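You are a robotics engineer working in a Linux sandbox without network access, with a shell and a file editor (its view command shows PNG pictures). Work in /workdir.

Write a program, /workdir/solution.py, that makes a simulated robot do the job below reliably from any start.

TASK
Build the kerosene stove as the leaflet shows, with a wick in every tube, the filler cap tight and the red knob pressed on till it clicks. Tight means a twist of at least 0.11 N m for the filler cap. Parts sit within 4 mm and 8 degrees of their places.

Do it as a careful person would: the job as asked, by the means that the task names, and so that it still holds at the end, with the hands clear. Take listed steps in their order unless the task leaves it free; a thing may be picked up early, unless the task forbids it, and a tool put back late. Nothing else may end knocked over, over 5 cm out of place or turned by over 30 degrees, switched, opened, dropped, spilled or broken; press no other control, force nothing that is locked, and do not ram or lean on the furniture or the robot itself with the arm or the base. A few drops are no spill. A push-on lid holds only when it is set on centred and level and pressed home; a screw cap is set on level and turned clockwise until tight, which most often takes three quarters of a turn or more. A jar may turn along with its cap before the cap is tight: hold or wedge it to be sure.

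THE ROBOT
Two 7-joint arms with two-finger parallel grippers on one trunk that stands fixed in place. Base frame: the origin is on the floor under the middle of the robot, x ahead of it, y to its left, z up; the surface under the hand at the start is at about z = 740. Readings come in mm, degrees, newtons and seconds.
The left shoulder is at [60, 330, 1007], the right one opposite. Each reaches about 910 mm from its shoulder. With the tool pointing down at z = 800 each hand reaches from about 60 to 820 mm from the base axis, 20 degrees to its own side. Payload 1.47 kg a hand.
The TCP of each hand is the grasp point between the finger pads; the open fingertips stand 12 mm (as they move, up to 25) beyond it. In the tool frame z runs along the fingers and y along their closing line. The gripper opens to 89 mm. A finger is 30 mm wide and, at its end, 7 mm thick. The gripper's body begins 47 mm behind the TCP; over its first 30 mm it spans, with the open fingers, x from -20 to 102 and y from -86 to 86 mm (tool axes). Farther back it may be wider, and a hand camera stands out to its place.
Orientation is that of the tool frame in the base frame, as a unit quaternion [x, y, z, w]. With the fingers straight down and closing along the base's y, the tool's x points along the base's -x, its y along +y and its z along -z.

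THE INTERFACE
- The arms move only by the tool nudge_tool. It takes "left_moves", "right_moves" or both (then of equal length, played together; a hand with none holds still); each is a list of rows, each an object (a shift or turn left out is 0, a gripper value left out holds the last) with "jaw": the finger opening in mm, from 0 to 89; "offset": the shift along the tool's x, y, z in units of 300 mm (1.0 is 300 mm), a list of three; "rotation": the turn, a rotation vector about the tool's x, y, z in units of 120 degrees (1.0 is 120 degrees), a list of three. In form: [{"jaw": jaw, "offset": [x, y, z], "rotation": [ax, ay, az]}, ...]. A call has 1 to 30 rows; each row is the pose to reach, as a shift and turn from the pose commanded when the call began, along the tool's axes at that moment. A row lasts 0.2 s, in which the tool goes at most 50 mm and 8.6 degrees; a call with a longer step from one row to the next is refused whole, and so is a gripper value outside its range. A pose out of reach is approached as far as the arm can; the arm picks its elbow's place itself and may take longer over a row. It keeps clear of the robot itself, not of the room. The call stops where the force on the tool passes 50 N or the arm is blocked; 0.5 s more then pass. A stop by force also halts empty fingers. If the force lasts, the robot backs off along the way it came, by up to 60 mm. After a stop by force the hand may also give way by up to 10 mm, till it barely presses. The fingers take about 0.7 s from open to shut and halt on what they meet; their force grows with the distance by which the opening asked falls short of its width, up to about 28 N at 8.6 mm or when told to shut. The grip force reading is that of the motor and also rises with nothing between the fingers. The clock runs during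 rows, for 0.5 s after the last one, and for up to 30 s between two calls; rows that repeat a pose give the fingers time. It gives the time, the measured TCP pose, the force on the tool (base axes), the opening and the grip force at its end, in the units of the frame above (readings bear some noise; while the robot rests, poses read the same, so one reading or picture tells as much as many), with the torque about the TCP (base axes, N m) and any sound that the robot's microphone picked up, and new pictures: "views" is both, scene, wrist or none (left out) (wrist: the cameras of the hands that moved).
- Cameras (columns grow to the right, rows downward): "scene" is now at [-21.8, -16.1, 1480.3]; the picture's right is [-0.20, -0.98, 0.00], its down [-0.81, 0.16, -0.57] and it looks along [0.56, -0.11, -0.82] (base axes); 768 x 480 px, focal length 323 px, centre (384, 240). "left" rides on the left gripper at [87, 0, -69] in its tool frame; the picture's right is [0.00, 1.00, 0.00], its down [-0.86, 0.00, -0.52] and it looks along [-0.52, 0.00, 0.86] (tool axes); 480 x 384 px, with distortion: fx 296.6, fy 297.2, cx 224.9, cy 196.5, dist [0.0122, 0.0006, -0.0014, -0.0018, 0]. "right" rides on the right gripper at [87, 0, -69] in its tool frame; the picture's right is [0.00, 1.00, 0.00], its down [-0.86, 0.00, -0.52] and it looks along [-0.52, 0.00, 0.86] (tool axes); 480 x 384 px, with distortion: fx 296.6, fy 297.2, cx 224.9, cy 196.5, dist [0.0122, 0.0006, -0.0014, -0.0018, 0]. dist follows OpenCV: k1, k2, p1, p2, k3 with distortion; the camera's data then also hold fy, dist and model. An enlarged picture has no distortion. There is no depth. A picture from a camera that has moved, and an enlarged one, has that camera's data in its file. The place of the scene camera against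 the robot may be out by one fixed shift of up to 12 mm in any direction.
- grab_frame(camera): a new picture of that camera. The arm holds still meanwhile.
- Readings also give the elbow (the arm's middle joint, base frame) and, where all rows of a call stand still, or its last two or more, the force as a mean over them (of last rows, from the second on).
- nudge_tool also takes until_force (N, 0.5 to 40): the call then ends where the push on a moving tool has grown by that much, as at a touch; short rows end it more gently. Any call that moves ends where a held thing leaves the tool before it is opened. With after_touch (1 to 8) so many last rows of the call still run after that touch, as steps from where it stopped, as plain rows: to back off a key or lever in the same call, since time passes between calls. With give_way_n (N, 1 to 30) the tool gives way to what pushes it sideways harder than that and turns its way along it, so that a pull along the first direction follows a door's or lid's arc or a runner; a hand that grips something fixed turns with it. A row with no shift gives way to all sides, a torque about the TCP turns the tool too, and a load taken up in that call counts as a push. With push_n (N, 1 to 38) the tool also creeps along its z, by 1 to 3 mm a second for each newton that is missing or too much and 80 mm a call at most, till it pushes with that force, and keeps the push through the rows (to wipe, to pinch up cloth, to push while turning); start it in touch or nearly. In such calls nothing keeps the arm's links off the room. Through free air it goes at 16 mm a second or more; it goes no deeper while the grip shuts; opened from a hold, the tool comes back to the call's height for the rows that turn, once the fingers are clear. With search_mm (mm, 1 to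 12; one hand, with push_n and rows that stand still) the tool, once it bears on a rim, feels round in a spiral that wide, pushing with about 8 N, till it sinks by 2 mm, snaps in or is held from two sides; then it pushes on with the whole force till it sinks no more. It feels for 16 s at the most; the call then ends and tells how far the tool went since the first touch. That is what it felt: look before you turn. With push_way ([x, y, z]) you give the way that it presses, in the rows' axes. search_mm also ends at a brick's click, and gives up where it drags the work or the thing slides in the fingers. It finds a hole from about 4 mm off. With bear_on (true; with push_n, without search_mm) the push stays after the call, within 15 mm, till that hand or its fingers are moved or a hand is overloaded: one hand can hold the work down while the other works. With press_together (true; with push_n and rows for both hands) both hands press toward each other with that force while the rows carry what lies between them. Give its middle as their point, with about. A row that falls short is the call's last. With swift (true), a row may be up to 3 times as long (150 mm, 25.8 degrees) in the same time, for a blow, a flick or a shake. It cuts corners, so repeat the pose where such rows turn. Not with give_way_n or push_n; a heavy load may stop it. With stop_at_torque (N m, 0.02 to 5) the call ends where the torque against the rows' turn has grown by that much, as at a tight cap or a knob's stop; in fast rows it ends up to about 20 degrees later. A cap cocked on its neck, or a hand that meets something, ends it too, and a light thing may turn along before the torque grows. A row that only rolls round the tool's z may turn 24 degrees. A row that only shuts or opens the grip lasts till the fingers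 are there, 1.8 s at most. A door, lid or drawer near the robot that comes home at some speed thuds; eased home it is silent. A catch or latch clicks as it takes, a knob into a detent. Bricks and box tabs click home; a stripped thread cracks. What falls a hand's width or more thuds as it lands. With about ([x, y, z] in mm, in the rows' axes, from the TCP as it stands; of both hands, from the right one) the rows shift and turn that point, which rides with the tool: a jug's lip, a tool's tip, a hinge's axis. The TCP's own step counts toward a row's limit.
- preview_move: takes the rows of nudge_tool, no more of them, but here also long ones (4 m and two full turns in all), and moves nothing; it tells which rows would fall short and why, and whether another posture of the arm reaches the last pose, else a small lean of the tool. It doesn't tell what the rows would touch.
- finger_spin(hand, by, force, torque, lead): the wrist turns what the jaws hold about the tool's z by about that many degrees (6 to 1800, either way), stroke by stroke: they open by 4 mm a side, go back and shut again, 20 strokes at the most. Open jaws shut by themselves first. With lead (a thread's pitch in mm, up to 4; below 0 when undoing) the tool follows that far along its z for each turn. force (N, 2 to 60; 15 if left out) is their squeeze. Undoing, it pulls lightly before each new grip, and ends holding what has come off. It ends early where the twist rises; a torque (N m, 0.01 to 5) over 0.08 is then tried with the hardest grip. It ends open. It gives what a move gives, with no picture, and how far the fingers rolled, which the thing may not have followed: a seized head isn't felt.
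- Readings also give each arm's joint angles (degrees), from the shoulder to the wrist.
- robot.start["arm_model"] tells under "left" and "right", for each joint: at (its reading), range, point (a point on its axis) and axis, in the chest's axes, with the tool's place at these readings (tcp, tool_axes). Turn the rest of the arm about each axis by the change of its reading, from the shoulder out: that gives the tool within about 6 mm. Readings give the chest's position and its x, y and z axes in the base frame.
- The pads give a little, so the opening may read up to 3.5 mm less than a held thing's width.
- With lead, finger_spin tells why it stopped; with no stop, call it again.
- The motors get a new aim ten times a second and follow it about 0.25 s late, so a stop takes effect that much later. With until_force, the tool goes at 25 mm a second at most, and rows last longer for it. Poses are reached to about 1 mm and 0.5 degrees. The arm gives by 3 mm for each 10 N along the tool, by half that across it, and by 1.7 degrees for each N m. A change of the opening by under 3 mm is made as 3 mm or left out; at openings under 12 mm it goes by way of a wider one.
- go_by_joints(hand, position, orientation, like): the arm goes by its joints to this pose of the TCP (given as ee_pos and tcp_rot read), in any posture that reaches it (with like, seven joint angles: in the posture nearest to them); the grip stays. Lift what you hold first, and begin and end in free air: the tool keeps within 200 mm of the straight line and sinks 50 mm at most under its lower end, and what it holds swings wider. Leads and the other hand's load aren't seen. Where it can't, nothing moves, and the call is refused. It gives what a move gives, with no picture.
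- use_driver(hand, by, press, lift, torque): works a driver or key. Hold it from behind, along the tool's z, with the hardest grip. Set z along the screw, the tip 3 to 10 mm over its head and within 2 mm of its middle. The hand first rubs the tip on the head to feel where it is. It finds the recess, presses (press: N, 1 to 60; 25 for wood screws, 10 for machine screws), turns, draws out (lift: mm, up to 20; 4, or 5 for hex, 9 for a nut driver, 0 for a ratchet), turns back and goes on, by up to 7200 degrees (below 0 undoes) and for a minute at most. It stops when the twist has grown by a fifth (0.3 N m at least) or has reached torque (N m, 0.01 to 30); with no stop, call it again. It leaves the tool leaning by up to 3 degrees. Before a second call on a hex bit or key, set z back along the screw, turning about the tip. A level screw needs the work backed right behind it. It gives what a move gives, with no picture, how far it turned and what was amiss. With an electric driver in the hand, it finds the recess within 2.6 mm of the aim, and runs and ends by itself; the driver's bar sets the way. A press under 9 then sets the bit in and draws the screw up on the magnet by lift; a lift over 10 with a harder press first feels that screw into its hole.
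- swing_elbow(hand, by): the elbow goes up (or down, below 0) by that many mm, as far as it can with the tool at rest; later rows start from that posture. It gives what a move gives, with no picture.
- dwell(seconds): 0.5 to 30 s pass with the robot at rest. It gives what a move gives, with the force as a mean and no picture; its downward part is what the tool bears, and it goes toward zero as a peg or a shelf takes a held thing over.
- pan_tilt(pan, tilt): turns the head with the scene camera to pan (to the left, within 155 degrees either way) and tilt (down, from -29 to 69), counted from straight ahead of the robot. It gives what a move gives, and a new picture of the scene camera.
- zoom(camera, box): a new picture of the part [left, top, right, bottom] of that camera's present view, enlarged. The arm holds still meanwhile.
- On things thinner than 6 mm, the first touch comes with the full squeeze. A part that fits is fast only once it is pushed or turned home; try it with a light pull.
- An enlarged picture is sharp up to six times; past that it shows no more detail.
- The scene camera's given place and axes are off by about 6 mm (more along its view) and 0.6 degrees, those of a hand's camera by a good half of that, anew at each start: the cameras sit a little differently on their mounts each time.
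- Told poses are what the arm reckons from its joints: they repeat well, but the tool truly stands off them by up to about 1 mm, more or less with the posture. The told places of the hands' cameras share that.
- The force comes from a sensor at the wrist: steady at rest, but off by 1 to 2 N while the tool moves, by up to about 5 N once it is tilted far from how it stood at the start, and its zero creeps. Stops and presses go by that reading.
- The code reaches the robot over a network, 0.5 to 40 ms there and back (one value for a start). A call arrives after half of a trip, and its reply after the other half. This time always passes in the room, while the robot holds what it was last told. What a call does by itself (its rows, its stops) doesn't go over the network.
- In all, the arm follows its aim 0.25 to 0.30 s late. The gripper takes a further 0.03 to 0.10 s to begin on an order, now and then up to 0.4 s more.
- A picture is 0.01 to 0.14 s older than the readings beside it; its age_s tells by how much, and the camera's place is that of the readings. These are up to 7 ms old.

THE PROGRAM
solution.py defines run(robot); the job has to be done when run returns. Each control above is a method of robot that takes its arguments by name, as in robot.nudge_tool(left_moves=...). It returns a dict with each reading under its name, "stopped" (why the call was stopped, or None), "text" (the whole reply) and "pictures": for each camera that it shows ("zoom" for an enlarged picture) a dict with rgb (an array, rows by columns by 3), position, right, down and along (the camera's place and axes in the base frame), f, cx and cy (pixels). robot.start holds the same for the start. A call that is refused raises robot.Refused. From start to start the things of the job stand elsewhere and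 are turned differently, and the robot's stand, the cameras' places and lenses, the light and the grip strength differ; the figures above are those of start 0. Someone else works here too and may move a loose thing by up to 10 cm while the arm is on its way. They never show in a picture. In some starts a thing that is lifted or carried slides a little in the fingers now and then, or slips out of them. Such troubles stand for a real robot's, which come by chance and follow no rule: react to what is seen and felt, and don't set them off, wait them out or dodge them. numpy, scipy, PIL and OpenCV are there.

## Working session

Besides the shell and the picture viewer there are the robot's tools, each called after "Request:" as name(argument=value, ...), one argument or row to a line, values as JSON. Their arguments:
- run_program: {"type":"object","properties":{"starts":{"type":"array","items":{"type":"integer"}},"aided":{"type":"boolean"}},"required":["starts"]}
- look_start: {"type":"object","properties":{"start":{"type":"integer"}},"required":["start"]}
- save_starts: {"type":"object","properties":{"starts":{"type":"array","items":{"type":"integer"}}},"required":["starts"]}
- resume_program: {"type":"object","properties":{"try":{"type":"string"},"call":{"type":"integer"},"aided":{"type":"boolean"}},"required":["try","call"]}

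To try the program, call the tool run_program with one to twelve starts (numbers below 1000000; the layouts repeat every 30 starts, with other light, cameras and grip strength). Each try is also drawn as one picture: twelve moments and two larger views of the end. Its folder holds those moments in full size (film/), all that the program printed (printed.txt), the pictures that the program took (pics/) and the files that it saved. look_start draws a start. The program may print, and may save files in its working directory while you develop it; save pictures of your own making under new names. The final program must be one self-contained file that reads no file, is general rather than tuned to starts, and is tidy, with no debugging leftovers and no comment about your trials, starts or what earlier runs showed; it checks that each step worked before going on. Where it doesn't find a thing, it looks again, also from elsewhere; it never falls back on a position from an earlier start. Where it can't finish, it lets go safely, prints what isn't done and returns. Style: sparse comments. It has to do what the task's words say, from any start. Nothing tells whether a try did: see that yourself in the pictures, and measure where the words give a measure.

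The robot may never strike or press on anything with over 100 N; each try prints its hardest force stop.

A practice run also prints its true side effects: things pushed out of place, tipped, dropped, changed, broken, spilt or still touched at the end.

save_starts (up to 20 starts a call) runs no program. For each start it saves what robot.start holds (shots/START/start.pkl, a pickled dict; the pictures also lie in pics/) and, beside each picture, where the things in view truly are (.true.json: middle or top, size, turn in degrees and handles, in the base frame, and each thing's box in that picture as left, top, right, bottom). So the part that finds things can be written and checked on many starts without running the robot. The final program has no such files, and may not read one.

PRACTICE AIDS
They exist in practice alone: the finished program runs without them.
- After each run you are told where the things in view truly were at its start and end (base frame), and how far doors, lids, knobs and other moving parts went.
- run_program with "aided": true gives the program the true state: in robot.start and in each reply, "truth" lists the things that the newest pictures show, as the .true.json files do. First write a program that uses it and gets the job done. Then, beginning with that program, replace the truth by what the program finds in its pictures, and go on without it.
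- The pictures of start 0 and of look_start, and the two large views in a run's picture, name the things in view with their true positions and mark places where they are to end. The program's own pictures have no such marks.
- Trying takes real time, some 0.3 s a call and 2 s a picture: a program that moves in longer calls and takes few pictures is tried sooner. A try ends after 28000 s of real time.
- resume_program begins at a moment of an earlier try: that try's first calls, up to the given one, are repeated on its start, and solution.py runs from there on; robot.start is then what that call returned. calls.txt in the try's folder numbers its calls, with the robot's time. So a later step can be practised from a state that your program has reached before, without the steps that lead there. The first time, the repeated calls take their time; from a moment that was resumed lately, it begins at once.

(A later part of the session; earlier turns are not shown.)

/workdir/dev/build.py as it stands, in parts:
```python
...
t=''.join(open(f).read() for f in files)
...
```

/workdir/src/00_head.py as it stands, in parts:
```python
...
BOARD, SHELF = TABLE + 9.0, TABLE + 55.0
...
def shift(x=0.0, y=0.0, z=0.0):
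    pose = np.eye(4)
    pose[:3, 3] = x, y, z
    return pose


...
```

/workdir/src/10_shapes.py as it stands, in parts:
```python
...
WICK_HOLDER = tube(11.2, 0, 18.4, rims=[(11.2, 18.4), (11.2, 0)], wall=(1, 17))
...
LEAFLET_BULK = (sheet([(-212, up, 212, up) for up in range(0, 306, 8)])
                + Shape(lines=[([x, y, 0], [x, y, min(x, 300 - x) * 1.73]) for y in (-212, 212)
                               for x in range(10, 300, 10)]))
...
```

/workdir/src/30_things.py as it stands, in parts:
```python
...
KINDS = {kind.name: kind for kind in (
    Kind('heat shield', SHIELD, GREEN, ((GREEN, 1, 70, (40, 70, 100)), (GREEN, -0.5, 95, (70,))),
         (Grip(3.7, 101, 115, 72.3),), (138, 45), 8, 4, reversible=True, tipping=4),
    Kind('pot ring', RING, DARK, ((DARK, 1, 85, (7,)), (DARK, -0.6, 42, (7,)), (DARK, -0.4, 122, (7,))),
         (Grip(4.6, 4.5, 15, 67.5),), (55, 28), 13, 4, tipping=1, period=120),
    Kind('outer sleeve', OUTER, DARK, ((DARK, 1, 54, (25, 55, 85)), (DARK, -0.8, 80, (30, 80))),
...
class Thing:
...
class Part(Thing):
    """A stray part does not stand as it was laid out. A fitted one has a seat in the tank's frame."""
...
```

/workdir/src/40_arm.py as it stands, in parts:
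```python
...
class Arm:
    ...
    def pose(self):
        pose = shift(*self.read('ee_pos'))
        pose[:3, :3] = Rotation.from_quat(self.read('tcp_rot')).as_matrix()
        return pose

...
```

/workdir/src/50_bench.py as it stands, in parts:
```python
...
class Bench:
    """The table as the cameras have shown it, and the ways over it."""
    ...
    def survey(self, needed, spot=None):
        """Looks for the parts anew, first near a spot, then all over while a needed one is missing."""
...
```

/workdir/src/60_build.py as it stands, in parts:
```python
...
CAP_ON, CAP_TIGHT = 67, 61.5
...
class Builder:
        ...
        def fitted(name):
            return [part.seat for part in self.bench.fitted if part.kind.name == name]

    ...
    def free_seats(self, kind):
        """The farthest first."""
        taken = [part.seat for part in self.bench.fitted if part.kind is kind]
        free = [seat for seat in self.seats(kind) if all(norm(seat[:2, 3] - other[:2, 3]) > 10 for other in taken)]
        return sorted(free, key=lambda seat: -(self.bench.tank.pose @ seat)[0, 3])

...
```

```bash
cd /workdir; sed -n 400,720p src/60_build.py
```

```text
                raise Trouble(f'no {kind.name} is to be seen')
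            for self.part in sorted(parts, key=lambda part: (part.in_holder, norm(part.pose[:2, 3] - seat[:2, 3]))):
                planner = Planner(self.bench, self.part)
                plan = planner.choose(seat, self.failures // 2)
                if plan:
                    break
            if self.part.stray and (not plan or self.failures > 2 + self.shoved) and self.shove(planner):
                continue
            if not plan:
                raise Trouble(f'no hand can bring the {kind.name} to its place')
            arm, part = plan.arm, self.part
            part.pose = plan.pose
            self.bench.travel(arm, withdrawn(kind, part.pose, plan.grip, part.pose @ plan.take), plan.opening)
            self.bench.refit(part, arm)
            if planner.taking(arm, part.pose, plan.grip, plan.take)[0] < np.inf:
                self.pick_up(part, plan)
                if not plan.stopover:
                    return arm
                self.set_down(arm, plan.put)
        raise Trouble(f'there is no room to take the {kind.name}')

    def shove(self, planner):
        """Pushes a part out of a tight place and looks where it has got to; tells whether there was a way."""
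        bench, part, shoves = self.bench, planner.part, planner.shoves()
        first = self.stuck % max(len(shoves), 1)
        for _, arm, tool, opening, step in shoves[first:] + shoves[:first]:
            bench.ready(arm, tool, step @ tool)
            way = bench.way(arm, shift(z=70) @ tool, opening)
            if way and arm.can_follow(*way, tool, step @ tool):
                break
        else:
            return False
        log('shove', part.kind.name, part.middle, arm.name, 'slant %.0f' % slant(tool), 'way', step[:2, 3], 'open', opening, len(shoves))  #DEV
        bench.travel(arm, shift(z=70) @ tool, opening)
        any(arm.feel(shift(z=height) @ tool, speed) for height, speed in ((5, 5), (-2.5, 1.5)))
        start = arm.pose
        if start[2, 3] < tool[2, 3] + 4:
            arm.feel(shift(z=0.3) @ step @ arm.aim, 4)
        moved = (arm.pose - start)[:3, 3]
        arm.move(shift(*70 * UP - 0.1 * moved) @ arm.aim, speed=10)
        bench.loose.remove(part)
        bench.survey([part.kind], part.middle + moved)
        self.shoved += 1
        self.stuck = self.stuck + 1 if any(norm(other.middle - part.middle) < 12 for other in bench.loose) else 0
        return True

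    def reach_for(self, arm, above, tool, sink):
        """Lowers the open fingers, a little aside if they graze something; tells whether they got there."""
        obstacles, aside = self.bench.obstacles(), np.eye(4)
        for attempt in range(3):
            arm.move(aside @ above, speed=15 if attempt else 45, rest=0)
            if not arm.feel(shift(z=-sink) @ aside @ tool, 5):
                break
            if norm((arm.pose - aside @ tool)[:3, 3]) < 3.5:
                arm.play([shift(z=0.5) @ arm.aim] * 2)
                break
            dodges = [shift(*polar(1.7, angle)) for angle in range(0, 360, 45)]
            aside = aside @ max(dodges, key=lambda dodge: obstacles.gap(arm, dodge @ arm.pose, arm.width))
            log('   dodge', aside[:2, 3])  #DEV
        else:
            return False
        if attempt:
            arm.feel(inverse(aside) @ arm.aim, 1.5)
        return True

    def pick_up(self, part, plan):
        arm, grip, kind, tool = plan.arm, plan.grip, part.kind, part.pose @ plan.take
        above = withdrawn(kind, part.pose, grip, tool)
        shallow = kind.shape is RING or isinstance(grip, FlankGrip) and kind.slender
        if not self.reach_for(arm, above, tool, 3 * shallow):
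            arm.move(above, speed=15)
            raise Trouble(f'the fingers met something on the way to the {kind.name}')
        if abs(arm.jaws(0) - grip.width) > 2.7:
            arm.jaws(plan.opening)
            arm.move(above, speed=15)
            raise Trouble(f'the fingers missed the {kind.name}')
        self.bench.loose.remove(part)
        arm.load, arm.grip, arm.felt = part, grip, None
        arm.hold = arm.taken = inverse(arm.aim) @ part.pose
        lift = part.pose[:3, 2] * (kind.holder.cloud[:, 2].max() + 22) if part.in_holder else 45 * UP
        part.in_holder = False
        arm.move(shift(*lift) @ arm.aim, speed=15, rest=0)

    def set_down(self, arm, tool):
        """Sets the held part on the table, with the tool about at that pose."""
        self.bench.travel(arm, shift(z=45) @ tool)
        if not arm.feel(shift(z=5) @ tool, 5) and not arm.feel(shift(z=-25) @ tool, 2):
            raise Trouble(f'the {arm.load.kind.name} finds no ground')
        part = self.let_go(arm)
        part.pose, part.stray, part.examined = part.flat(), True, False

    def put_aside(self, arm):
        part, tools = arm.load, []
        part.pose = arm.aim @ arm.hold
        planner, rest = Planner(self.bench, part), shift(*-part.middle[:2]) @ part.flat()
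        for spot in self.bench.clearings(part):
            poses = [shift(*spot - part.shape.lowest(rest) * UP) @ turn(z=angle) @ rest for angle in ANGLES]
            costs = [planner.putting(arm, arm.grip, pose, pose @ inverse(arm.hold), True)[0] for pose in poses]
            if min(costs) < np.inf:
                tools.append(poses[np.argmin(costs)] @ inverse(arm.hold))
                if self.bench.way(arm, shift(z=45) @ tools[-1]):
                    return self.set_down(arm, tools[-1])
        if not tools:
            raise Trouble(f'there is no place to put the {part.kind.name} aside')
        self.set_down(arm, tools[0])

    def let_go(self, arm):
        part, grip = arm.load, arm.grip
        part.pose = arm.pose @ arm.hold
        arm.load = None
        self.bench.loose.append(part)
        arm.jaws(parting(grip))
        arm.move(withdrawn(part.kind, part.pose, grip, arm.aim), speed=15)
        return part

    # -- fitting

    def measure_load(self, arm, seat):
        """Finds how the part lies in the fingers, in the same pictures as the tank."""
        part, pose = arm.load, arm.pose @ arm.hold
        point = (carry(pose, part.kind.height * UP) + seat[:3, 3]) / 2
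        views = self.bench.sight(arm, point, max(65 + 0.7 * part.kind.radius, 15 + point[2] - seat[2, 3]))
        fit = held_fit(part.kind, arm, views, self.bench.around(point, part))
        note_fit('held', fit, pose)  #DEV
        if fit.quality() < 0.3:
            raise Trouble(f'the {part.kind.name} is not as it was taken')
        arm.hold = inverse(arm.pose) @ fit.pose

    def line_up(self, arm, seat, hover):
        """Brings the held part over its seat, which is given in the tank's frame.
        Where the pictures keep disagreeing, a part held by its middle counts as it was taken."""
        tank = self.bench.tank
        for _ in range(4):
            self.measure_load(arm, tank.pose @ seat)
            goal = shift(z=hover) @ tank.pose @ seat @ inverse(arm.hold)
            miss = inverse(arm.pose @ arm.hold) @ goal @ arm.hold
            arm.move(goal, speed=10)
            if norm(miss[:3, 3]) < 3 and norm(turn_of(miss)) < 4:
                return
        if arm.grip.offset:
            raise Trouble(f'the {arm.load.kind.name} does not line up')
        arm.hold = arm.taken
        arm.move(shift(z=hover + 15) @ tank.pose @ seat @ inverse(arm.hold), speed=10)

    def best_spin(self, arm, seat):
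        """The seat turned so that the hand has most room, and how far above it the part has to be let go."""
        planner, options = Planner(self.bench, arm.load), []
        for spin in range(0, 360, planner.kind.period or 5):
            pose = self.bench.tank.pose @ seat @ turn(z=spin)
            tool = pose @ inverse(arm.hold)
            cost, rise = planner.putting(arm, arm.grip, pose, tool)
            options.append((cost + 0.03 * abs(arm.winding(tool) - arm.winding(arm.aim)), rise, spin))
        cost, rise, spin = min(options)
        log(f'spin cost {cost:.1f} rise {rise} spin {spin}')  #DEV
        if cost == np.inf:
            raise Trouble(f'the {planner.kind.name} cannot be set down as it is held')
        return seat @ turn(z=spin), rise

    def deliver(self, arm, seat):
        """Sets the held part on its seat; gives that seat as the part is turned."""
        bench, kind = self.bench, arm.load.kind

        def tool(height):
            return shift(z=height) @ bench.tank.pose @ seat @ inverse(arm.hold)

        for _ in range(3):
            hold = arm.hold
            seat, rise = self.best_spin(arm, seat)
            bench.travel(arm, tool(kind.hovers[0]))
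            self.line_up(arm, seat, kind.hovers[0])
            slid = inverse(hold) @ arm.hold
            if norm(slid[:3, 3]) < 5 and norm(turn_of(slid)) < 5:
                break
        for attempt in range(3):
            for hover in kind.hovers[1:]:
                if arm.feel(tool(hover), 5):
                    break
                self.line_up(arm, seat, hover)
            else:
                if self.lower(arm, tool(0), rise, PECKS[:(1, 7, 19, 19)[attempt + (kind.radius < 30)]]):
                    return seat
            arm.move(shift(z=tool(kind.hovers[0])[2, 3] - arm.aim[2, 3]) @ arm.aim, speed=10)
            self.line_up(arm, seat, kind.hovers[0])
        raise Trouble(f'the {kind.name} does not go onto its seat')

    def lower(self, arm, tool, rise, pecks):
        """Lowers the held part into its guide, a little aside whenever it meets the rim; tells whether it is in."""
        kind = arm.load.kind
        stages = (kind.entry + 4, 5), (max(kind.entry - 4, rise), 1.2), (rise - 1.0 * (not rise), 3)
        for i, peck in enumerate(pecks):
            aside = shift(*carry(turn(z=heading(tool)), [*peck, 0])) @ tool
            if i:
                arm.move(shift(z=tool[2, 3] + stages[0][0] - arm.aim[2, 3]) @ arm.aim, speed=5, rest=0)
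            any(arm.feel(shift(z=height) @ aside, speed) for height, speed in stages)
            height = arm.pose[2, 3] - tool[2, 3]
            log(f'lowered to {height:.1f} peck {i} off', (arm.pose - aside)[:2, 3])  #DEV
            slid, inside = (arm.pose @ (arm.taken - arm.hold))[2, 3], max(kind.guided, kind.entry - 7)
            if height <= min(inside, max(rise + 3, inside - slid)):
                return True
            arm.felt = tool[2, 3] - (tool @ arm.hold)[2, 3] + height - kind.entry
            if abs(height - kind.entry) > 4:
                break
        return False

    def sits(self, pose, seat):
        miss = inverse(self.bench.tank.pose @ seat) @ pose
        return norm(miss[:2, 3]) < 4 and -9 < miss[2, 3] < 4 and lean(miss) < 6

    def seen_seated(self, part, seat, views):
        """Tells whether the views show a part on a seat, and notes how it sits."""
        pose, spin = self.bench.tank.pose @ seat, 1.5 * bool(part.kind.period)
        near, far = (Fit(part.shape, pose, pose, doubt, views, self.bench.around(pose[:3, 3], part)).search().refine()
                     for doubt in ([1.2, 1.2, 1, 0.7, 0.7, spin], [1.5, 1.5, 6, 2, 2, spin]))
        fit, least = (far, 0.45) if far.quality() > near.quality() + 0.05 else (near, 0.3)
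        log(f'  near {near.quality():.2f} far {far.quality():.2f}')  #DEV
        note_fit('seated', fit, pose)  #DEV
        part.pose = fit.pose
        return fit.quality() > least and self.sits(fit.pose, seat)

    def check_seated(self, arm, part, seat):
        """Looks whether a part sits as it should, in doubt from all sides."""
        bench, radius = self.bench, 65 + 0.7 * part.kind.radius
        part.pose = bench.tank.pose @ seat
        if not self.seen_seated(part, seat, bench.sight(arm, part.middle, radius)):
            if not self.seen_seated(part, seat, bench.look_round(part.middle, radius)):
                raise Trouble(f'the {part.kind.name} does not sit in its place')

    def press_home(self, arm):
        start, zero = arm.aim, min(arm.read('ft_force')[2], 4)
        for depth in np.arange(2, 27, 2.0):
            arm.play([shift(z=-depth) @ start] * 2)
            self.clicked = any(sound in arm.reply['text'] for sound in ('snap', 'click'))
            if self.clicked or arm.read('ft_force')[2] - zero > 32:
                break
        arm.play([shift(z=0.5) @ arm.pose] * 2)
        if not self.clicked:
            raise Trouble('the red knob does not click')

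    # -- the filler cap

    def screw_stroke(self, neck):
        """The arm, the first tool pose and the length of the best stroke at the cap."""
        obstacles, best = self.bench.obstacles(self.part), (0, None, None, 0)
        for tilt, arm in itertools.product(CAP_GRIP.tilts, self.bench.arms):
            tools = [neck @ turn(z=-angle) @ CAP_GRIP.pose(tilt) for angle in ANGLES]
            free = [min(arm.slack(tool), arm.slack(shift(z=45) @ tool)) > 8
                    and obstacles.gap(arm, shift(z=-3) @ tool, CAP_GRIP.width + 10) > 2.5 for tool in tools] * 2
            for i, tool in enumerate(tools):
                steps = min((free[i:] + [False]).index(False) - 1, 15)
                worth = (10 * steps * (1 - abs(tilt) / 120) - 0.05 * norm(arm.aim[:3, 3] - neck[:3, 3])
                         - 0.02 * abs(arm.winding(tool) - 180 - 5 * steps) + 100)
                if steps > 1 and worth > best[0]:
                    best = worth, arm, tool, 10 * steps
        if not best[1]:
            raise Trouble('no hand can turn the filler cap')
        return best[1:]

    def stroke(self, arm, start, length, axis):
        """Turns the cap clockwise by that much at most; tells whether it bears the twist."""
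        def at(angle, sink):
            return shift(*axis[:2], -sink) @ turn(z=-angle) @ shift(*-axis[:2]) @ start

        def twist():
            return (arm.read('ft_torque') + np.cross((arm.pose[:3, 3] - axis) / 1000, arm.read('ft_force')))[2]

        zero, angle = twist(), 0
        if abs(arm.jaws(0) - CAP_GRIP.width) > 2.7:
            raise Trouble('the fingers missed the filler cap')
        while angle < length - 2:
            angles = np.linspace(angle, length, int((length - angle) / 7.5) + 2)[1:]
            stop = arm.play([at(a, 1.2 + LEAD * a / 360) for a in angles], stop_at_torque=0.09)
            if not stop:
                break
            angle = max(angle, (heading(start) - heading(arm.pose) + 20) % 360 - 20)
            sink = start[2, 3] - arm.pose[2, 3]
            for _ in range(8):
                angle += 1.5
                arm.play([at(angle, sink)] * 3)
                log(f'   twist {twist() - zero:.3f}')  #DEV
                if twist() - zero > TWIST:
                    return True
        return False

    def tighten(self, cap):
        bench, seat = self.bench, self.seats(cap.kind)[0]
        arm, start, length = self.screw_stroke(bench.tank.pose @ seat)
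        log('stroke', arm.name, slant(start), arm.winding(start), length)  #DEV
        bench.ready(arm)
        bench.travel(arm, shift(z=45) @ start, 40)
        start = inverse(bench.tank.pose) @ start
        bench.sight(arm, cap.middle, 80)
        start, axis = bench.tank.pose @ start, (bench.tank.pose @ seat)[:3, 3]
        arm.move(shift(z=45) @ start)
        if arm.feel(start, 5):
            raise Trouble('the fingers met something on the way to the filler cap')
        for _ in range(int(1500 / length) + 1):
            try:
                if self.stroke(arm, start, length, axis):
                    break
            finally:
                arm.jaws(40)
            arm.move(start)
        else:
            raise Trouble('the filler cap does not get tight')
        arm.move(shift(z=45) @ arm.aim, speed=15)
        self.check_seated(arm, cap, shift(z=CAP_TIGHT - CAP_ON) @ seat)

    def robot_time(self):  #DEV
        return max(a.reply['time'] for a in self.bench.arms)  #DEV


def run(robot):
    builder = Builder(robot)
    try:
        builder.build()
    except Exception as trouble:
        log(__import__('traceback').format_exc())  #DEV
        print(f'Stopping: {trouble}.')
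    builder.finish()
```

```bash
cd /workdir; cat dev/p_drop3.py; cat dev/t33.py; cat dev/build.py; ls runs | awk -F_ '{print $1}' | uniq -c | tail -22 | tr '\n' ' '; ls runs/046_start123 | grep -v fit; df -h /workdir | tail -1; sed -n 1,89p src/00_head.py
```

```text
_dice = [None]
_play = Arm.play
_dropped = {}
_bench = []
_init = Bench.__init__
def _init2(self, robot):
    _init(self, robot); _bench.append(self)
Bench.__init__ = _init2
CHANCE = {'inner sleeve': 0.3, 'flame spreader': 0.3, 'outer sleeve': 0.3, 'heat shield': 0.3, 'pot ring': 1.0}
def _faulty(self, poses, jaw=None, **options):
    part = self.load
    if _dice[0] is None:
        _dice[0] = np.random.default_rng(int(self.robot.start['pictures']['scene']['rgb'].sum()) % 100000)
    if part is not None and part.kind.name in CHANCE and not options and jaw is None and len(poses) > 3:
        name = part.kind.name
        if name not in _dropped:
            _dropped[name] = _dice[0].uniform(8, 70) if _dice[0].random() < CHANCE[name] else -1
        near = [i for i, p in enumerate(poses) if norm((p @ self.hold)[:2, 3] - _bench[0].tank.pose[:2, 3]) < _dropped[name]]
        if near:
            k = near[0]; _dropped[name] = -2
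            _play(self, poses[:max(k - 3, 0)])
            rows = self.rows(poses[max(k - 3, 0):k + 1] + [poses[k]] * 2); width = self.width
            for r in rows[min(2, len(rows) - 1):]: r['jaw'] = max(width + 8, 14)
            self.reply = self.robot.nudge_tool(**{f'{self.name}_moves': rows}); self.aim = self.pose
            log('#### dropped', name, (self.pose @ self.hold)[:3, 3], 'tank', _bench[0].tank.pose[:2, 3]); print('#### dropped', name)
            self.load, part.pose = None, self.pose @ self.hold
            raise Trouble('dropped on purpose')
    return _play(self, poses, jaw, **options)
Arm.play = _faulty
exec(open('/workdir/dev/off.py').read())
import types
np.set_printoptions(precision=1,suppress=True)
def log(*a): pass
def bench_of(run,idx=-1):
    d=rundir(run); ns=[n for t,n in dumps(d) if t=='bench']
    b,vs=list(notes(run))[0]
    n=ns[idx]
    class R: start={f'{h}_{k}':v for h in('left','right') for k,v in (('ee_pos',[330,370,1150]),('tcp_rot',[0,1,0,0]))}
    b.arms=[Arm(R,'left'),Arm(R,'right')]
    for a in b.arms: a.aim=a.home
    b.map_ground(vs)
    first=list(notes(run))
    b.tank=Part(STOVE,n['tank']); b.loose,b.fitted,b.fixtures=(things_of(n[g]) for g in ('loose','fitted','fixtures'))
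    for t in b.fixtures:
        if t.shape is LEAFLET_BULK: t.__class__=Leaflet
    b.bounds=ConvexHull(np.vstack([b.tank.cloud]+[t.pose[:3,3] for t in b.fixtures if t.shape is not LEAFLET_BULK]+[t.middle for t in b.loose]+[b.boards])[:,:2]).equations
    return b
if __name__=='__main__':
    run,name,count=sys.argv[1],sys.argv[2],int(sys.argv[3])
    b=bench_of(run,int(sys.argv[4]) if len(sys.argv)>4 else -1); kind=KINDS[name]
    B=Builder.__new__(Builder); B.bench=b
    b.loose=[p for p in b.loose if p.kind is not kind or p.pose[2,2]>.9]
    seat=b.tank.pose@B.free_seats(kind)[0]
    rng=np.random.default_rng(1); ob=b.obstacles(); tree=cKDTree(b.boards[:,:2]); done=0
    print('fitted',[p.kind.name for p in b.fitted])
    while done<count:
        mode=rng.choice(['wall','edge','shelf'] if name=='wick' else ['wall','edge'])
        a=rng.uniform(150,330); c=b.tank.pose[:2,3]
        if mode=='wall': xy=c+polar(111.2+kind.radius+rng.choice([0,0,8,20]),a); z=TABLE; ang=a+rng.choice([90,-90])
        elif mode=='shelf': xy=c+polar(68.3+kind.radius+rng.choice([0,0,8,20]),a); z=TABLE+55; ang=a+rng.choice([90,-90])
        else:
            p=c+polar(rng.uniform(130,260),a); d,i=tree.query(p)
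            if not 25<d<50: continue
            n=(p-b.boards[i,:2])/d; xy=b.boards[i,:2]+n*(kind.radius-3+rng.choice([0,0,6])); z=TABLE; ang=np.degrees(np.arctan2(n[1],n[0]))+rng.choice([90,-90])
        part=Part(kind,shift(*xy,z)@kind.rest(90,ang),stray=True)
        if kind.shape.distance(carry(inverse(part.pose),ob.points)).min()<-1: continue
        if mode=='wall' and ob.rooms(kind,part.pose)[1].min()<-4: continue
        done+=1; t=time.time(); story=[]
        for step in range(4):
            pl=Planner(b,part); plans=pl.plans(part.pose,seat)
            if plans: story.append(f'direct {plans[0].cost:.0f}'); break
            p=next(pl.stopovers(seat),None)
            if p: story.append(f'stopover {p.cost:.0f} {type(p.grip).__name__}'); break
            s=pl.shoves(); s=s and s[0]
            if not s: story.append('STUCK'); break
            way=s[-1][:3,3]; story.append(f'shove {norm(way):.0f} ax{abs(way@part.pose[:3,2])/norm(way):.0f} slant{slant(s[2]):.0f} o{s[3]}')
            part.pose=shift(*way*(1-10/norm(way)))@part.pose
            if norm(part.middle[:2]-c)>112: part.pose=part.flat()
        print(mode,xy,'r%.0f'%norm(xy-c),story,'%.0fs'%(time.time()-t),flush=True)
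import sys,glob,re
# usage: build.py [final] | build.py files...
a=sys.argv[1:]
final=a[:1]==['final']
files=sorted(glob.glob('/workdir/src/[0-9]*.py')) if not a or final else a
t=''.join(open(f).read() for f in files)
if final:
    t='\n'.join(l for l in t.split('\n') if not l.rstrip().endswith('#DEV'))
    t=re.sub(r'\n{4,}','\n\n\n',t).rstrip()+'\n'
open('/workdir/solution.py','w').write(t)
compile(t,'solution.py','exec'); print(len(t.split('\n')),'lines')
      4 026       1 027      10 028       6 029      12 030      10 031      10 032       4 033       3 034       1 035       2 036      10 037      10 038       1 039       1 040      10 041      10 042      10 043      10 044       2 045       8 046      10 047 calls.txt
dump.pkl
film
film.png
log.txt
pics
printed.txt
solution.py
/dev/vda        252G   18G   64G  22% /
"""Assembles the kerosene stove in the leaflet's order. Units: mm, degrees, N, N m."""
import contextlib
import functools
import itertools
from dataclasses import dataclass, replace

import cv2
import numpy as np
from scipy.spatial import ConvexHull, cKDTree
from scipy.spatial.transform import Rotation
import pickle, time  #DEV
LOG = open('log.txt', 'w') if 'OFFLINE' not in globals() else None  #DEV
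np.set_printoptions(precision=2, suppress=True, linewidth=200)  #DEV
def log(*a): print(*a, file=LOG, flush=True)  #DEV

TABLE = 740.0
BOARD, SHELF = TABLE + 9.0, TABLE + 55.0
UP = np.array([0.0, 0.0, 1.0])


class Trouble(Exception):
    """A step did not work."""


class Hopeless(Exception):
    """Another go would not help."""


# ---------------------------------------------------------------- poses (4 x 4)

def shift(x=0.0, y=0.0, z=0.0):
    pose = np.eye(4)
    pose[:3, 3] = x, y, z
    return pose


def turn(x=0.0, y=0.0, z=0.0):
    pose = np.eye(4)
    pose[:3, :3] = cv2.Rodrigues(np.radians([x, y, z], dtype=float))[0]
    return pose


def motion(change):
    return shift(*change[:3]) @ turn(*change[3:])


def turn_of(pose):
    return Rotation.from_matrix(pose[:3, :3]).as_rotvec(degrees=True)


def inverse(pose):
    return np.linalg.inv(pose)


def row_count(a, b, speed):
    """How many rows the step from a to b is worth, at that many mm a row."""
    return max(norm(b[:3, 3] - a[:3, 3]) / speed, norm(turn_of(inverse(a) @ b)) / 7.8, 1e-6)


def carry(pose, points):
    return np.asarray(points) @ pose[:3, :3].T + pose[:3, 3]


def norm(vectors):
    return np.linalg.norm(vectors, axis=-1)


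def polar(radius, angle):
    return radius * np.cos(np.radians(angle)), radius * np.sin(np.radians(angle))


def lean(pose):
    """Angle between the pose's z axis and the vertical."""
    return float(np.degrees(np.arccos(np.clip(pose[2, 2], -1, 1))))


def slant(tool):
    """Angle by which a tool points away from straight down."""
    return 180 - lean(tool)


def heading(pose):
    return np.degrees(np.arctan2(-pose[0, 1], pose[1, 1]))


def tool_down(yaw, tilt=0.0):
    """Tool orientation; a tilt above 0 swings the fingers toward the camera's side."""
    return turn(z=yaw) @ turn(y=180 + tilt)
```

```bash
cd /workdir; sed -n 1,198p src/10_shapes.py
```

```text
# ---------------------------------------------------------------- shapes

def circle(x, y, radius, z, count):
    angle = (np.arange(count) + 0.5) * 2 * np.pi / count
    cos, sin = np.cos(angle), np.sin(angle)
    return np.stack([x + radius * cos, y + radius * sin, z + 0 * cos], 1), np.stack([-sin, cos, 0 * cos], 1)


def segment(start, end, count):
    start, way = np.array(start, float), np.subtract(end, start)
    return start + np.outer((np.arange(count) + 0.5) / count, way), np.tile(way / norm(way), (count, 1))


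class Shape:
    """Upright tubes (x, y, radius, bore, bottom, top) and the edges that show in a picture:
    rims (x, y, radius, z), the sides of walls (x, y, radius, bottom, top) and lines (start, end).
    Holes is the size of the dots on a perforated one."""

    def __init__(self, tubes=(), rims=(), walls=(), lines=(), holes=0.0):
        self.tubes, self.rims, self.walls, self.lines = list(tubes), list(rims), list(walls), list(lines)
        self.holes = holes

    def __add__(self, other):
        return Shape(self.tubes + other.tubes, self.rims + other.rims, self.walls + other.walls,
                     self.lines + other.lines)

    def around(self, radius, angles):
        """Copies of a round shape on a circle."""
        spots = [polar(radius, angle) for angle in angles]
        return Shape(*([spot + row[2:] for spot in spots for row in rows]
                       for rows in (self.tubes, self.rims, self.walls)))

    def moved(self, x, y, z):
        """A round shape in another place."""
        return Shape([(x, y, r, bore, bottom + z, top + z) for _, _, r, bore, bottom, top in self.tubes],
                     [(x, y, r, height + z) for _, _, r, height in self.rims],
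                     [(x, y, r, bottom + z, top + z) for _, _, r, bottom, top in self.walls])

    def edges(self, eye, spacing):
        """Points and tangents of the edges that the shape does not hide from the eye."""
        def count(length, least):
            return int(np.clip(length / spacing, least, 90))

        curves = [circle(x, y, r, z, count(2 * np.pi * r, 8)) for x, y, r, z in self.rims]
        curves += [segment(a, b, count(norm(np.subtract(a, b)), 1)) for a, b in self.lines]
        for x, y, r, bottom, top in self.walls:
            toward = np.degrees(np.arctan2(eye[1] - y, eye[0] - x))
            half = np.degrees(np.arccos(min(1, r / np.hypot(eye[0] - x, eye[1] - y))))
            for dx, dy in (polar(r, toward + half), polar(r, toward - half)):
                curves.append(segment((x + dx, y + dy, bottom), (x + dx, y + dy, top), count(top - bottom, 2)))
        points, tangents = (np.vstack(rows) for rows in zip(*curves))
        shown = ~self.hides(points, eye)
        return points[shown], tangents[shown]

    def hides(self, points, eye, grow=-0.2):
        if not self.tubes:
            return np.zeros(len(points), bool)
        x, y, radius, bore, bottom, top = np.array(self.tubes, float).T
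        ray = eye - points
        length = norm(ray)[:, None]
        dx, dy, dz = (ray / length + 1e-9).T[..., None]
        px, py, pz = points[:, :1] - x, points[:, 1:2] - y, points[:, 2:]
        low, high = np.sort([(bottom - grow - pz) / dz, (top + grow - pz) / dz], 0)
        low, high = np.maximum(low, 0), np.minimum(high, length)
        a, b, c = dx * dx + dy * dy, px * dx + py * dy, px * px + py * py

        def inside(r):
            root = np.sqrt(np.maximum(b * b - a * (c - r * r), 0))
            return np.maximum(np.minimum((root - b) / a, high) - np.maximum((-root - b) / a, low), 0)

        return (inside(radius + grow) - inside(np.maximum(bore - grow, 0)) * (bore > 0) > 0.3).any(1)

    def distance(self, points):
        if not self.tubes:
            return np.full(len(points), np.inf)
        x, y, radius, bore, bottom, top = np.array(self.tubes, float).T
        off = np.hypot(points[:, :1] - x, points[:, 1:2] - y)
        across = np.maximum(off - radius, np.where(bore > 0, bore - off, -np.inf))
        along = np.maximum(bottom - points[:, 2:], points[:, 2:] - top)
        return np.where((across > 0) & (along > 0), np.hypot(across, along), np.maximum(across, along)).min(1)

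    def lowest(self, pose):
        ends = carry(pose, [[(x, y, bottom), (x, y, top)] for x, y, _, _, bottom, top in self.tubes])
        return (ends[..., 2].min(1) - np.array(self.tubes)[:, 2] * norm(pose[2, :2])).min()

    def cloud(self):
        """Points on the surface, for keeping clear of it."""
        rings = [segment(a, b, int(norm(np.subtract(a, b)) / 6) + 1)[0] for a, b in self.lines]
        for x, y, radius, bore, bottom, top in self.tubes:
            profile = [(r, top) for r in np.arange(radius, bore - 0.1, -9)] + [(bore, top)]
            profile += [(radius, z) for z in np.arange(top - 12, bottom, -12)] + [(radius, 0)] * int(bottom == 0)
            rings += [circle(x, y, r, z, int(np.clip(2.5 * r, 1, 20 + 0.8 * r)))[0] for r, z in profile]
        return np.vstack(rings)


def tube(radius, bottom, top, bore=0.0, rims=(), wall=None):
    return Shape([(0, 0, radius, bore, bottom, top)], [(0, 0) + rim for rim in rims],
                 [(0, 0, radius) + wall] if wall else [])


def sleeve(radius, height, wall, holes=0.0):
    bore = radius - wall
    rims = [(0, 0, r, z) for r in (radius, bore) for z in (height, 0)]
    return Shape([(0, 0, radius, bore, 0, height)], rims, [(0, 0, radius, 0, height)], holes=holes)


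def fins(angles):
    shape = Shape()
    for angle in angles:
        corners = carry(turn(z=angle), [[69.5, -3, 26], [103.3, -3, 26], [103.3, 3, 26], [69.5, 3, 26]])
        shape += Shape(lines=zip(corners, np.roll(corners, 1, 0)))
        for radius in range(72, 103, 4):
            shape += tube(2.8, 0, 26).around(radius, [angle])
    return shape


WICK_CIRCLE, RIM_CIRCLE, LEG_CIRCLE = 44.0, 94.0, 95.0
TUBE_ANGLES, SOCKET_ANGLES, NECK_ANGLE = range(0, 360, 36), (60, 180, 300), 120

TANK = (tube(110.5, 0, 52, rims=[(111.2, 52)]) + tube(107, 52, 55) + tube(68.3, 55, 63, rims=[(68.3, 63)])
        + tube(53, 63, 71, rims=[(53.1, 71)]) + tube(26.5, 71, 79, rims=[(26.5, 79)])
        + tube(7.8, 71, 100, 6.0, [(7.7, 100), (5.6, 99)], (74, 98)).around(WICK_CIRCLE, TUBE_ANGLES)
        + tube(10.9, 55, 85, 8, [(11, 85), (7.15, 83)], (62, 83)).around(LEG_CIRCLE, SOCKET_ANGLES)
        + (tube(10.8, 61, 71, 7.9, [(10.8, 71), (7.9, 71)]) + tube(14, 55, 61, rims=[(14, 61)])
           ).around(RIM_CIRCLE, [NECK_ANGLE])
        + (tube(8, 55, 65, rims=[(8, 65)], wall=(57, 64)) + tube(3.5, 65, 75, wall=(66, 73))).around(RIM_CIRCLE, [0]))
KNOB = (tube(13, 0, 13, rims=[(13, 0)], wall=(1, 12)) + tube(11.6, 21, 23, rims=[(11.6, 23)])
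        + tube(13.8, 13, 21, rims=[(13.8, 13), (13.8, 21)], wall=(13.5, 20.5)))
KNOB_HOLE = tube(13, 0, 21, rims=[(4, 0)])
CAP = tube(15.1, 0, 16, rims=[(15.05, 16), (15.2, 0)], wall=(1, 14))
CAP_HOLE = tube(15.1, 0, 16, rims=[(11.8, 0)])
WICK = tube(5, 0, 52.4, rims=[(4.4, 52.4), (4.9, 2)], wall=(2, 51))
WICK_HOLDER = tube(11.2, 0, 18.4, rims=[(11.2, 18.4), (11.2, 0)], wall=(1, 17))
LEG_PIN = tube(7, 0, 125) + tube(3.9, 125, 131.5, wall=(126, 131.5)) + tube(1.5, 131.5, 138, rims=[(1.5, 138)])
LEG = LEG_PIN + Shape(rims=[(0, 0, 6.8, 125), (0, 0, 7, 1)], walls=[(0, 0, 7, 2, 124)])
LEG_HOLDER = tube(13.2, 0, 30, rims=[(13.2, 30), (13.2, 0)], wall=(1, 29))
INNER, OUTER, SHIELD = sleeve(31.5, 85, 2.5, 4.5), sleeve(58, 100, 2.5, 4.5), sleeve(73.5, 115, 2.3)
SPREADER = tube(35, 8, 10.4, rims=[(35, 10.4)]) + tube(26, 0, 8) + tube(8.8, 10.4, 25, 0, [(8.6, 25)], (12, 24))
RING = (tube(107.6, 0, 2.3, 65.9, [(107.6, 2), (66.1, 0)]) + tube(69.4, 2.3, 15.2, 65.7, [(69.4, 15.2), (65.7, 15.2)])
        + Shape(rims=[polar(LEG_CIRCLE, a) + (5, 2) for a in (0, 120, 240)]) + fins((60, 180, 300)))
# Stands in for a dropped part that lies on top of the stove.
COVER = tube(125, 165, 215, rims=[(125, 215)])


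def sheet(lines):
    """Lines (across, up, across, up) on the leaflet, which leans back from its foot."""
    return Shape(lines=[carry(turn(y=30), [[0, a, b], [0, c, d]]) for a, b, c, d in lines])


LEAFLET = sheet([(-210, up, 210, up) for up in (1, 95, 183, 270, 300)] + [(y, 0, y, 300) for y in (-210, 210)]
                + [(101, 8, 101, 270), (0, 95, 0, 270), (-101, 95, -101, 270), (-52, 8, -52, 95)])
LEAFLET_BULK = (sheet([(-212, up, 212, up) for up in range(0, 306, 8)])
                + Shape(lines=[([x, y, 0], [x, y, min(x, 300 - x) * 1.73]) for y in (-212, 212)
                               for x in range(10, 300, 10)]))


LINK_RADIUS = 65.0


def fingertip(width):
    """How far the fingertips stand beyond the TCP."""
    return np.sqrt(55 ** 2 - (width / 2 - 10) ** 2) - 30.7


@functools.lru_cache(maxsize=256)
def hand_boxes(width):
    """The hand as boxes in the tool frame: their middles and half sizes."""
    tip, inner = fingertip(width), width / 2
    knuckle = 56 + width / 3
    finger = [(15.7, inner, inner + 6.5, tip - 40, tip), (8, inner, inner + 13, tip - 45, tip - 7),
              (12, inner, inner + 22, tip - 53, tip - 38), (19, 0, knuckle - 14, tip - 64, tip - 48),
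              (19, 0, knuckle, tip - 95, tip - 58)]
    boxes = [(-x, x, side * y0, side * y1, z0, z1) for x, y0, y1, z0, z1 in finger for side in (1, -1)]
    boxes += [(-37, 37, -52, 52, -170, -56), (-57, -30, -25, 25, -125, -78), (72, 111, -15, 15, -104, -61),
              (30, 95, -10, 10, -135, -90), (-52, 52, -52, 52, -300, -150)]
    bounds = np.array(boxes, float).reshape(-1, 3, 2)
    return bounds.mean(2), np.abs(bounds[..., 1] - bounds[..., 0]) / 2


def hand_distance(pose, width, points):
    middle, half = hand_boxes(round(width))
    local = carry(inverse(pose), points)
    local = local[(local > (middle - half).min(0) - 25).all(1) & (local < (middle + half).max(0) + 25).all(1)]
    outside = np.abs(local[:, None] - middle) - half
    return (norm(np.maximum(outside, 0)) + np.minimum(outside.max(2), 0)).min(initial=25)


def hand_hides(pose, width, points, eye):
    middle, half = hand_boxes(round(width))
    local, eye = carry(inverse(pose), points), carry(inverse(pose), eye)
    apart = (np.abs(eye - middle) > half + 12).any(1)
    middle, half = middle[apart], half[apart] + 0.5
    ray = (eye - local + 1e-9)[:, None]
    near, far = np.sort([(middle - half - local[:, None]) / ray, (middle + half - local[:, None]) / ray], 0)
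    return (np.minimum(far.min(2), 1) - np.maximum(near.max(2), 0) > 0.01).any(1)
```

```bash
cd /workdir; cat > dev/p_256.py <<'E'

_bearings = Bench.get_bearings
def _patched(self):
    survey, self.survey = self.survey, lambda *a: None
    _bearings(self)
    self.survey = survey
    b = Builder.__new__(Builder); b.bench = self
    self.loose = [p for p in self.loose if p.kind.name not in ('wick', 'red knob', 'filler cap')]
    seats = [('red knob', b.seats(KINDS['red knob'])[0]), ('filler cap', shift(z=CAP_TIGHT - CAP_ON) @ b.seats(KINDS['filler cap'])[0])]
    seats += [('wick', s) for s in b.free_seats(KINDS['wick'])[:9]]
    for n, s in seats:
        p = Part(KINDS[n], self.tank.pose @ s); p.seat = s; self.fitted.append(p)
    self.fixtures = [t for t in self.fixtures if t.shape is not WICK_HOLDER]
    for i in range(5):
        for j in range(2):
            self.fixtures.append(Thing(WICK_HOLDER, shift(428.2 + 3.8 * i + 41.8 * j, 283 - 39.8 * i + 4.1 * j, BOARD)))
    self.bounds = ConvexHull(np.vstack([self.tank.cloud] + [t.pose[:3, 3] for t in self.loose + self.fixtures if t.shape is not LEAFLET_BULK])[:, :2]).equations
    self.survey([KINDS['wick']], np.array([500, 60, 800.]))
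Bench.get_bearings = _patched
STEPS = STEPS[:3]
E
python3 dev/build.py src/*.py dev/p_256.py; tail -3 runs/047_start256/calls.txt
```

```text
2451 lines
1079 1788.1 s nudge_tool
1080 1789.6 s go_by_joints
1081 1789.6 s zoom
```

Request:
resume_program(
  try="047_start256",
  call=1081,
)

```text
start 256: the program crashed; ended at 1790 s after 0 calls; force stops 0; side effects: none; picture: runs/048_start256/film.png
truly, at the start (base frame, mm): stove tank middle [615.0, -90.0, 790.0], turned -90.0 degrees; wick middle [428.0, 283.0, 776.0], turned -84.0 degrees; wick middle [432.0, 243.0, 776.0], turned -84.0 degrees; wick middle [436.0, 203.0, 776.0], turned -84.0 degrees; wick middle [440.0, 163.0, 776.0], turned -84.0 degrees; wick middle [443.0, 124.0, 776.0], turned -84.0 degrees; wick middle [470.0, 287.0, 776.0], turned -84.0 degrees; wick middle [473.0, 247.0, 776.0], turned -84.0 degrees; wick middle [477.0, 207.0, 776.0], turned -84.0 degrees; wick middle [481.0, 168.0, 776.0], turned -84.0 degrees; wick middle [485.0, 128.0, 776.0], turned -84.0 degrees; inner sleeve middle [710.0, -290.0, 791.0], turned -90.0 degrees; outer sleeve middle [458.0, -449.0, 799.0], turned 57.0 degrees; heat shield middle [715.0, -474.0, 806.0], turned -145.0 degrees; flame spreader middle [613.0, -290.0, 762.0], turned -90.0 degrees; stove leg middle [450.0, -280.0, 818.0], turned -90.0 degrees
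truly, at the end (base frame, mm): stove tank middle [616.0, -90.0, 790.0], turned -90.0 degrees; wick middle [580.0, -65.0, 838.0], turned -114.0 degrees; wick middle [603.0, -49.0, 838.0], turned -104.0 degrees; wick middle [630.0, -49.0, 838.0], turned -104.0 degrees; wick middle [473.0, 110.0, 776.0], turned -92.0 degrees; wick middle [653.0, -116.0, 838.0], turned -112.0 degrees; wick middle [581.0, -116.0, 838.0], turned -134.0 degrees; wick middle [603.0, -132.0, 838.0], turned -119.0 degrees; wick middle [630.0, -132.0, 838.0], turned -115.0 degrees; wick middle [652.0, -65.0, 838.0], turned -108.0 degrees; wick middle [661.0, -90.0, 838.0], turned -109.0 degrees; inner sleeve middle [710.0, -290.0, 791.0], turned -90.0 degrees; outer sleeve middle [458.0, -449.0, 799.0], turned 57.0 degrees; heat shield middle [715.0, -474.0, 806.0], turned -145.0 degrees; flame spreader middle [613.0, -290.0, 762.0], turned -90.0 degrees; stove leg middle [450.0, -280.0, 818.0], turned -90.0 degrees
Traceback (most recent call last):
  File "solution.py", line 2424, in run
    builder = Builder(robot)
  File "solution.py", line 1985, in __init__
    self.bench = Bench(robot)
                 ~~~~~^^^^^^^
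  File "solution.py", line 1331, in __init__
    self.cameras = {name: Camera(name, robot.start['pictures'][name], arm)
                                       ~~~~~~~~~~~~~~~~~~~~~~~^^^^^^
KeyError: 'left'
```

```bash
cd /workdir; cat src/40_arm.py; head -20 dev/p_lane.py
```

```text
# ---------------------------------------------------------------- arms

class Arm:
    """Its load lay in the tool's frame as taken and now lies at hold; felt is how far it hung below at a touch."""
    WRIST_BACK, WRIST_ASIDE, UPPER, FORE = 247.0, 76.0, 297.7, 351.2
    NEAR, FAR = 160.0, 636.0
    HOME_JOINTS = [-9, -36, 0, 118, 0, 97, 81]

    def __init__(self, robot, name):
        self.robot, self.name = robot, name
        self.side = 1 if name == 'left' else -1
        self.shoulder = np.array([60.0, 330.0 * self.side, 1007.0])
        self.reply = robot.start
        self.aim = self.pose
        self.home = shift(330, 370 * self.side, 1150) @ tool_down(-90 * self.side)
        self.wide = shift(*self.shoulder) @ turn(z=60 * self.side) @ shift(*-self.shoulder) @ self.home
        self.load = self.grip = self.taken = self.hold = self.felt = None

    def read(self, key):
        return np.array(self.reply[f'{self.name}_{key}'], float)

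    @property
    def pose(self):
        pose = shift(*self.read('ee_pos'))
        pose[:3, :3] = Rotation.from_quat(self.read('tcp_rot')).as_matrix()
        return pose

    @property
    def width(self):
        return float(self.read('width'))

    @property
    def empty(self):
        return self.width < 1.5

    def at(self, pose):
        return np.allclose(self.aim, pose, rtol=0.01, atol=0.05)

    def crosses(self, pose):
        """Whether the hand would come near the other one's home."""
        return (self.side * carry(pose, [[0, 0, 0], [0, 0, -self.WRIST_BACK]])[:, 1]).min() < -160

    def bearing(self, point):
        return np.degrees(np.arctan2(point[1] - self.shoulder[1], point[0] - self.shoulder[0]))

    def winding(self, pose):
        """Roll of the wrist, 0 to 360; the last joint's stops lie at both ends."""
        return (heading(pose) - self.bearing(pose[:3, 3])) % 360

    def wrist(self, pose):
        flange = carry(pose, [0, 0, -self.WRIST_BACK]) - self.shoulder
        aside = flange - pose[:3, 2] * (flange @ pose[:3, 2])
        return flange - self.WRIST_ASIDE * aside / norm(aside)

    def links(self):
        """Points along the upper arm and the forearm."""
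        elbow, wrist = self.read('elbow'), self.shoulder + self.wrist(self.pose)
        return np.vstack([np.linspace(self.shoulder, elbow, 6), np.linspace(elbow, wrist, 7)])

    def bend(self, pose):
        """Angle by which the tool points below the forearm's axis; near 0 the wrist may flip over."""
        wrist = self.wrist(pose)
        span = norm(wrist)
        at_wrist = np.arccos(min(1, (span ** 2 + self.FORE ** 2 - self.UPPER ** 2) / (2 * span * self.FORE)))
        pitch = np.arcsin(wrist[2] / span) - at_wrist - np.radians(12.7)
        return np.degrees(np.arcsin(pose[:3, 2] @ np.r_[wrist[:2] / norm(wrist[:2]) * np.sin(pitch), -np.cos(pitch)]))

    def slack(self, pose):
        """How far inside the arm's reach a pose lies."""
        span = norm(self.wrist(pose))
        if not self.NEAR < span < self.FAR:
            return min(self.FAR - span, span - self.NEAR)
        return min(self.FAR - span, span - self.NEAR, 3 * (160 - abs(self.winding(pose) - 180)), 3 * self.bend(pose))

    def within_reach(self, pose):
        for _ in range(4):
            wrist = self.wrist(pose)
            excess = norm(wrist) - np.clip(norm(wrist), self.NEAR, self.FAR)
            if not excess:
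                break
            pose = shift(*polar(-excess, self.bearing(pose[:3, 3]))) @ pose
        return pose

    def between(self, a, b, fractions):
        """Poses on the way from a to b that keep within reach, and the wrist bent and off its stops."""
        lean_a, lean_b = (turn(z=-heading(p)) @ shift(*-p[:3, 3]) @ p for p in (a, b))
        swing = turn_of(inverse(lean_a) @ lean_b)
        wind_a, wind_b = self.winding(a), self.winding(b)
        least_bend, poses = min(25, self.bend(a), self.bend(b)), []
        for s in fractions:
            point = a[:3, 3] + s * (b[:3, 3] - a[:3, 3])
            yaw = self.bearing(point) + wind_a + s * (wind_b - wind_a)
            pose = shift(*point) @ turn(z=yaw) @ lean_a @ turn(*s * swing)
            if 0.001 < s < 0.999:
                lack = max(0, least_bend - self.bend(pose))
                pose = shift(*point) @ turn(*polar(lack, self.bearing(point) + 90)) @ shift(*-point) @ pose
                pose = self.within_reach(pose)
            poses.append(pose)
        return poses

    def glide(self, a, b, speed=45.0, ramp=2):
        """Rows of an eased move."""
        marks = np.linspace(0, 1, 25)
        probe = self.between(a, b, marks)
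        cost = np.cumsum([0] + [row_count(p, q, speed) for p, q in zip(probe, probe[1:])])
        count = int(np.ceil(cost[-1])) + ramp
        middle = np.arange(count) + 0.5
        steps = np.minimum(1, np.minimum(middle, count - middle) / max(ramp, 0.5))
        poses = [a]
        for pose in self.between(a, b, np.interp(np.cumsum(steps) / steps.sum() * cost[-1], cost, marks)):
            last, parts = poses[-1], int(row_count(poses[-1], pose, 45) / 1.08) + 1
            step = inverse(last) @ pose
            poses += [last @ motion(np.r_[step[:3, 3], turn_of(step)] * (i + 1) / parts) for i in range(parts)]
        return poses[1:]

    def rows(self, poses, jaw=None):
        rows, swing = [], np.zeros(3)
        for pose in poses:
            step = inverse(self.aim) @ pose
            short = turn_of(step)
            swing = min(short, short * (1 - 360 / max(norm(short), 1e-6)), key=lambda way: norm(way - swing))
            rows.append({'offset': (step[:3, 3] / 300).tolist(), 'rotation': (swing / 120).tolist()})
        return rows if jaw is None else [{**row, 'jaw': float(jaw)} for row in rows]

    def play(self, poses, jaw=None, **options):
        """Runs through the poses; gives the reason for a stop, or None."""
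        while poses:
            count = 1
            while count < min(30, len(poses)) and norm(turn_of(inverse(self.aim) @ poses[count])) < 170:
                count += 1
            part, poses = poses[:count], poses[count:]
            self.reply = self.robot.nudge_tool(**{f'{self.name}_moves': self.rows(part, jaw)}, **options)
            self.aim = part[-1]
            self.say(f'play{count}')  #DEV
            stop = self.reply['stopped'] or ('out of reach' if 'out of reach' in self.reply['text'] else None)
            if stop or 'push_n' in options:
                self.aim = self.pose
            if self.load and self.empty:
                part, self.load = self.load, None
                part.pose = self.pose @ self.hold
                raise Trouble(f'the {part.kind.name} slipped out of the fingers')
            if stop:
                return stop
        return None

    def settle(self):
        """Corrects the commanded pose where a stop has left it unknown."""
        goal = self.aim
        for _ in range(3):
            miss = inverse(goal) @ self.pose
            if norm(miss[:3, 3]) < 1.5 and norm(turn_of(miss)) < 0.8:
                return
            log('   settle', miss[:3, 3], turn_of(miss))  #DEV
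            self.aim = self.pose
            if self.feel(goal):
                break
        if norm(self.pose[:3, 3] - goal[:3, 3]) > 3:
            self.aim = self.pose
            raise Trouble(f'the {self.name} hand did not reach its place')

    def move(self, *goals, jaw=None, speed=45.0, rest=2):
        poses = []
        for a, b in zip((self.aim,) + goals, goals):
            poses += self.glide(a, b, speed)
        stop = self.play(poses + [goals[-1]] * rest, jaw)
        if stop:
            raise Trouble(stop)
        self.settle()

    def feel(self, goal, speed=4.0, force=4.0):
        """A slow move that ends at a touch; tells whether it did."""
        self.play(self.glide(self.aim, goal, speed, 1) + [goal], until_force=force)
        return bool(self.reply['stopped'])

    def jaws(self, opening):
        self.play([self.aim] * 3, opening)
        return self.width

    def can_follow(self, *goals):
        marks = np.linspace(0, 1, 30 // len(goals) + 1)[1:]
        poses = [pose for a, b in zip((self.aim,) + goals, goals) for pose in self.between(a, b, marks)]
        text = self.robot.preview_move(**{f'{self.name}_moves': self.rows(poses)})['text']
        log('   preview', text[:300])  #DEV
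        return 'every row is in reach' in text

    @property
    def twisted(self):
        joints = self.read('joint angles')
        return abs(joints[2]) > 55 or abs(joints[4]) > 110 or joints[5] < 0

    def untwist(self):
        """Goes home by the joints, into a posture with the elbow up."""
        self.reply = self.robot.go_by_joints(
            hand=self.name, position=self.home[:3, 3].tolist(), like=self.HOME_JOINTS,
            orientation=Rotation.from_matrix(self.home[:3, :3]).as_quat().tolist())
        self.aim = self.pose
        self.say('untwist')  #DEV

    def raise_elbow(self):
        wrist = self.wrist(self.aim)
        span = norm(wrist)
        along = (span ** 2 + self.UPPER ** 2 - self.FORE ** 2) / (2 * span)
        across = np.sqrt(max(self.UPPER ** 2 - along ** 2, 0))
        top = self.shoulder[2] + (along * wrist[2] + across * norm(wrist[:2])) / span
        sag = top - self.read('elbow')[2]
        if sag > 20:
            with contextlib.suppress(self.robot.Refused):
                self.reply = self.robot.swing_elbow(hand=self.name, by=float(sag))
            self.say(f'elbow {sag:.0f}')  #DEV

    def say(self, tag):  #DEV
        L, h = self.reply, self.name  #DEV
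        extra = [l for l in L['text'].split('\n') if not l.startswith(('time', 'left_', 'right_', 'chest', 'head', 'left joints', 'right joints'))]  #DEV
        log('   ', tag, 't', L['time'], h[0], L[h + '_ee_pos'], 'y%.0f l%.0f' % (heading(self.pose), 180 - lean(self.pose)), 'F', L[h + '_ft_force'], 'Tz', L[h + '_ft_torque'][2], 'w', L[h + '_width'], 'q', [int(q) for q in L[h + '_joint angles']], 'b%.0f' % self.bend(self.pose), 'e', (self.pose - self.aim)[:3, 3].round(1), extra or '')  #DEV


def _lay(self, arm, dice):
    bench, part = self.bench, arm.load
    H = np.array([t.pose[:3, 3] for t in bench.fixtures if t.shape is WICK_HOLDER])
    gates = [(a, b) for a, b in itertools.permutations(H, 2) if norm(a - b) < 50]
    obstacles = bench.obstacles(part)
    for _ in range(40):
        a, b = gates[dice.integers(len(gates))]
        across = (b - a) / norm(b - a); angle = np.degrees(np.arctan2(across[0], -across[1]))
        spot = (a + b) / 2 + np.r_[polar(dice.uniform(-20, 20), angle), 0] + across * dice.uniform(-3, 3)
        if norm(spot[:2] - H[:, :2].mean(0)) > 65: continue
        angle += dice.normal(0, 12)
        for up, tip in itertools.product((20, 26, 32), (90, 80, 70)):
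            tools = [shift(*spot + up * UP) @ part.kind.rest(tip, angle) @ turn(z=s) @ inverse(arm.hold) for s in range(0, 360, 10)]
            tools = [t for t in tools if slant(t) < 62 and arm.slack(t) > 15 and arm.slack(shift(z=50) @ t) > 15 and obstacles.gap(arm, t, 18) > 2]
            if tools: break
        if tools:
            tool = min(tools, key=slant)
            if arm.twisted or bench.way(arm, shift(z=50) @ tool): break
```

```bash
cd /workdir; cat > dev/p_resume.py <<'E'

_run = run
def run(robot):
    start = robot.nudge_tool(left_moves=[{}] * 2, right_moves=[{}] * 2, views='both')
    class R:
        def __getattr__(self, k): return start if k == 'start' else getattr(robot, k)
    _run(R())
E
python3 dev/build.py src/*.py dev/p_256.py dev/p_resume.py
```

```text
2458 lines
```

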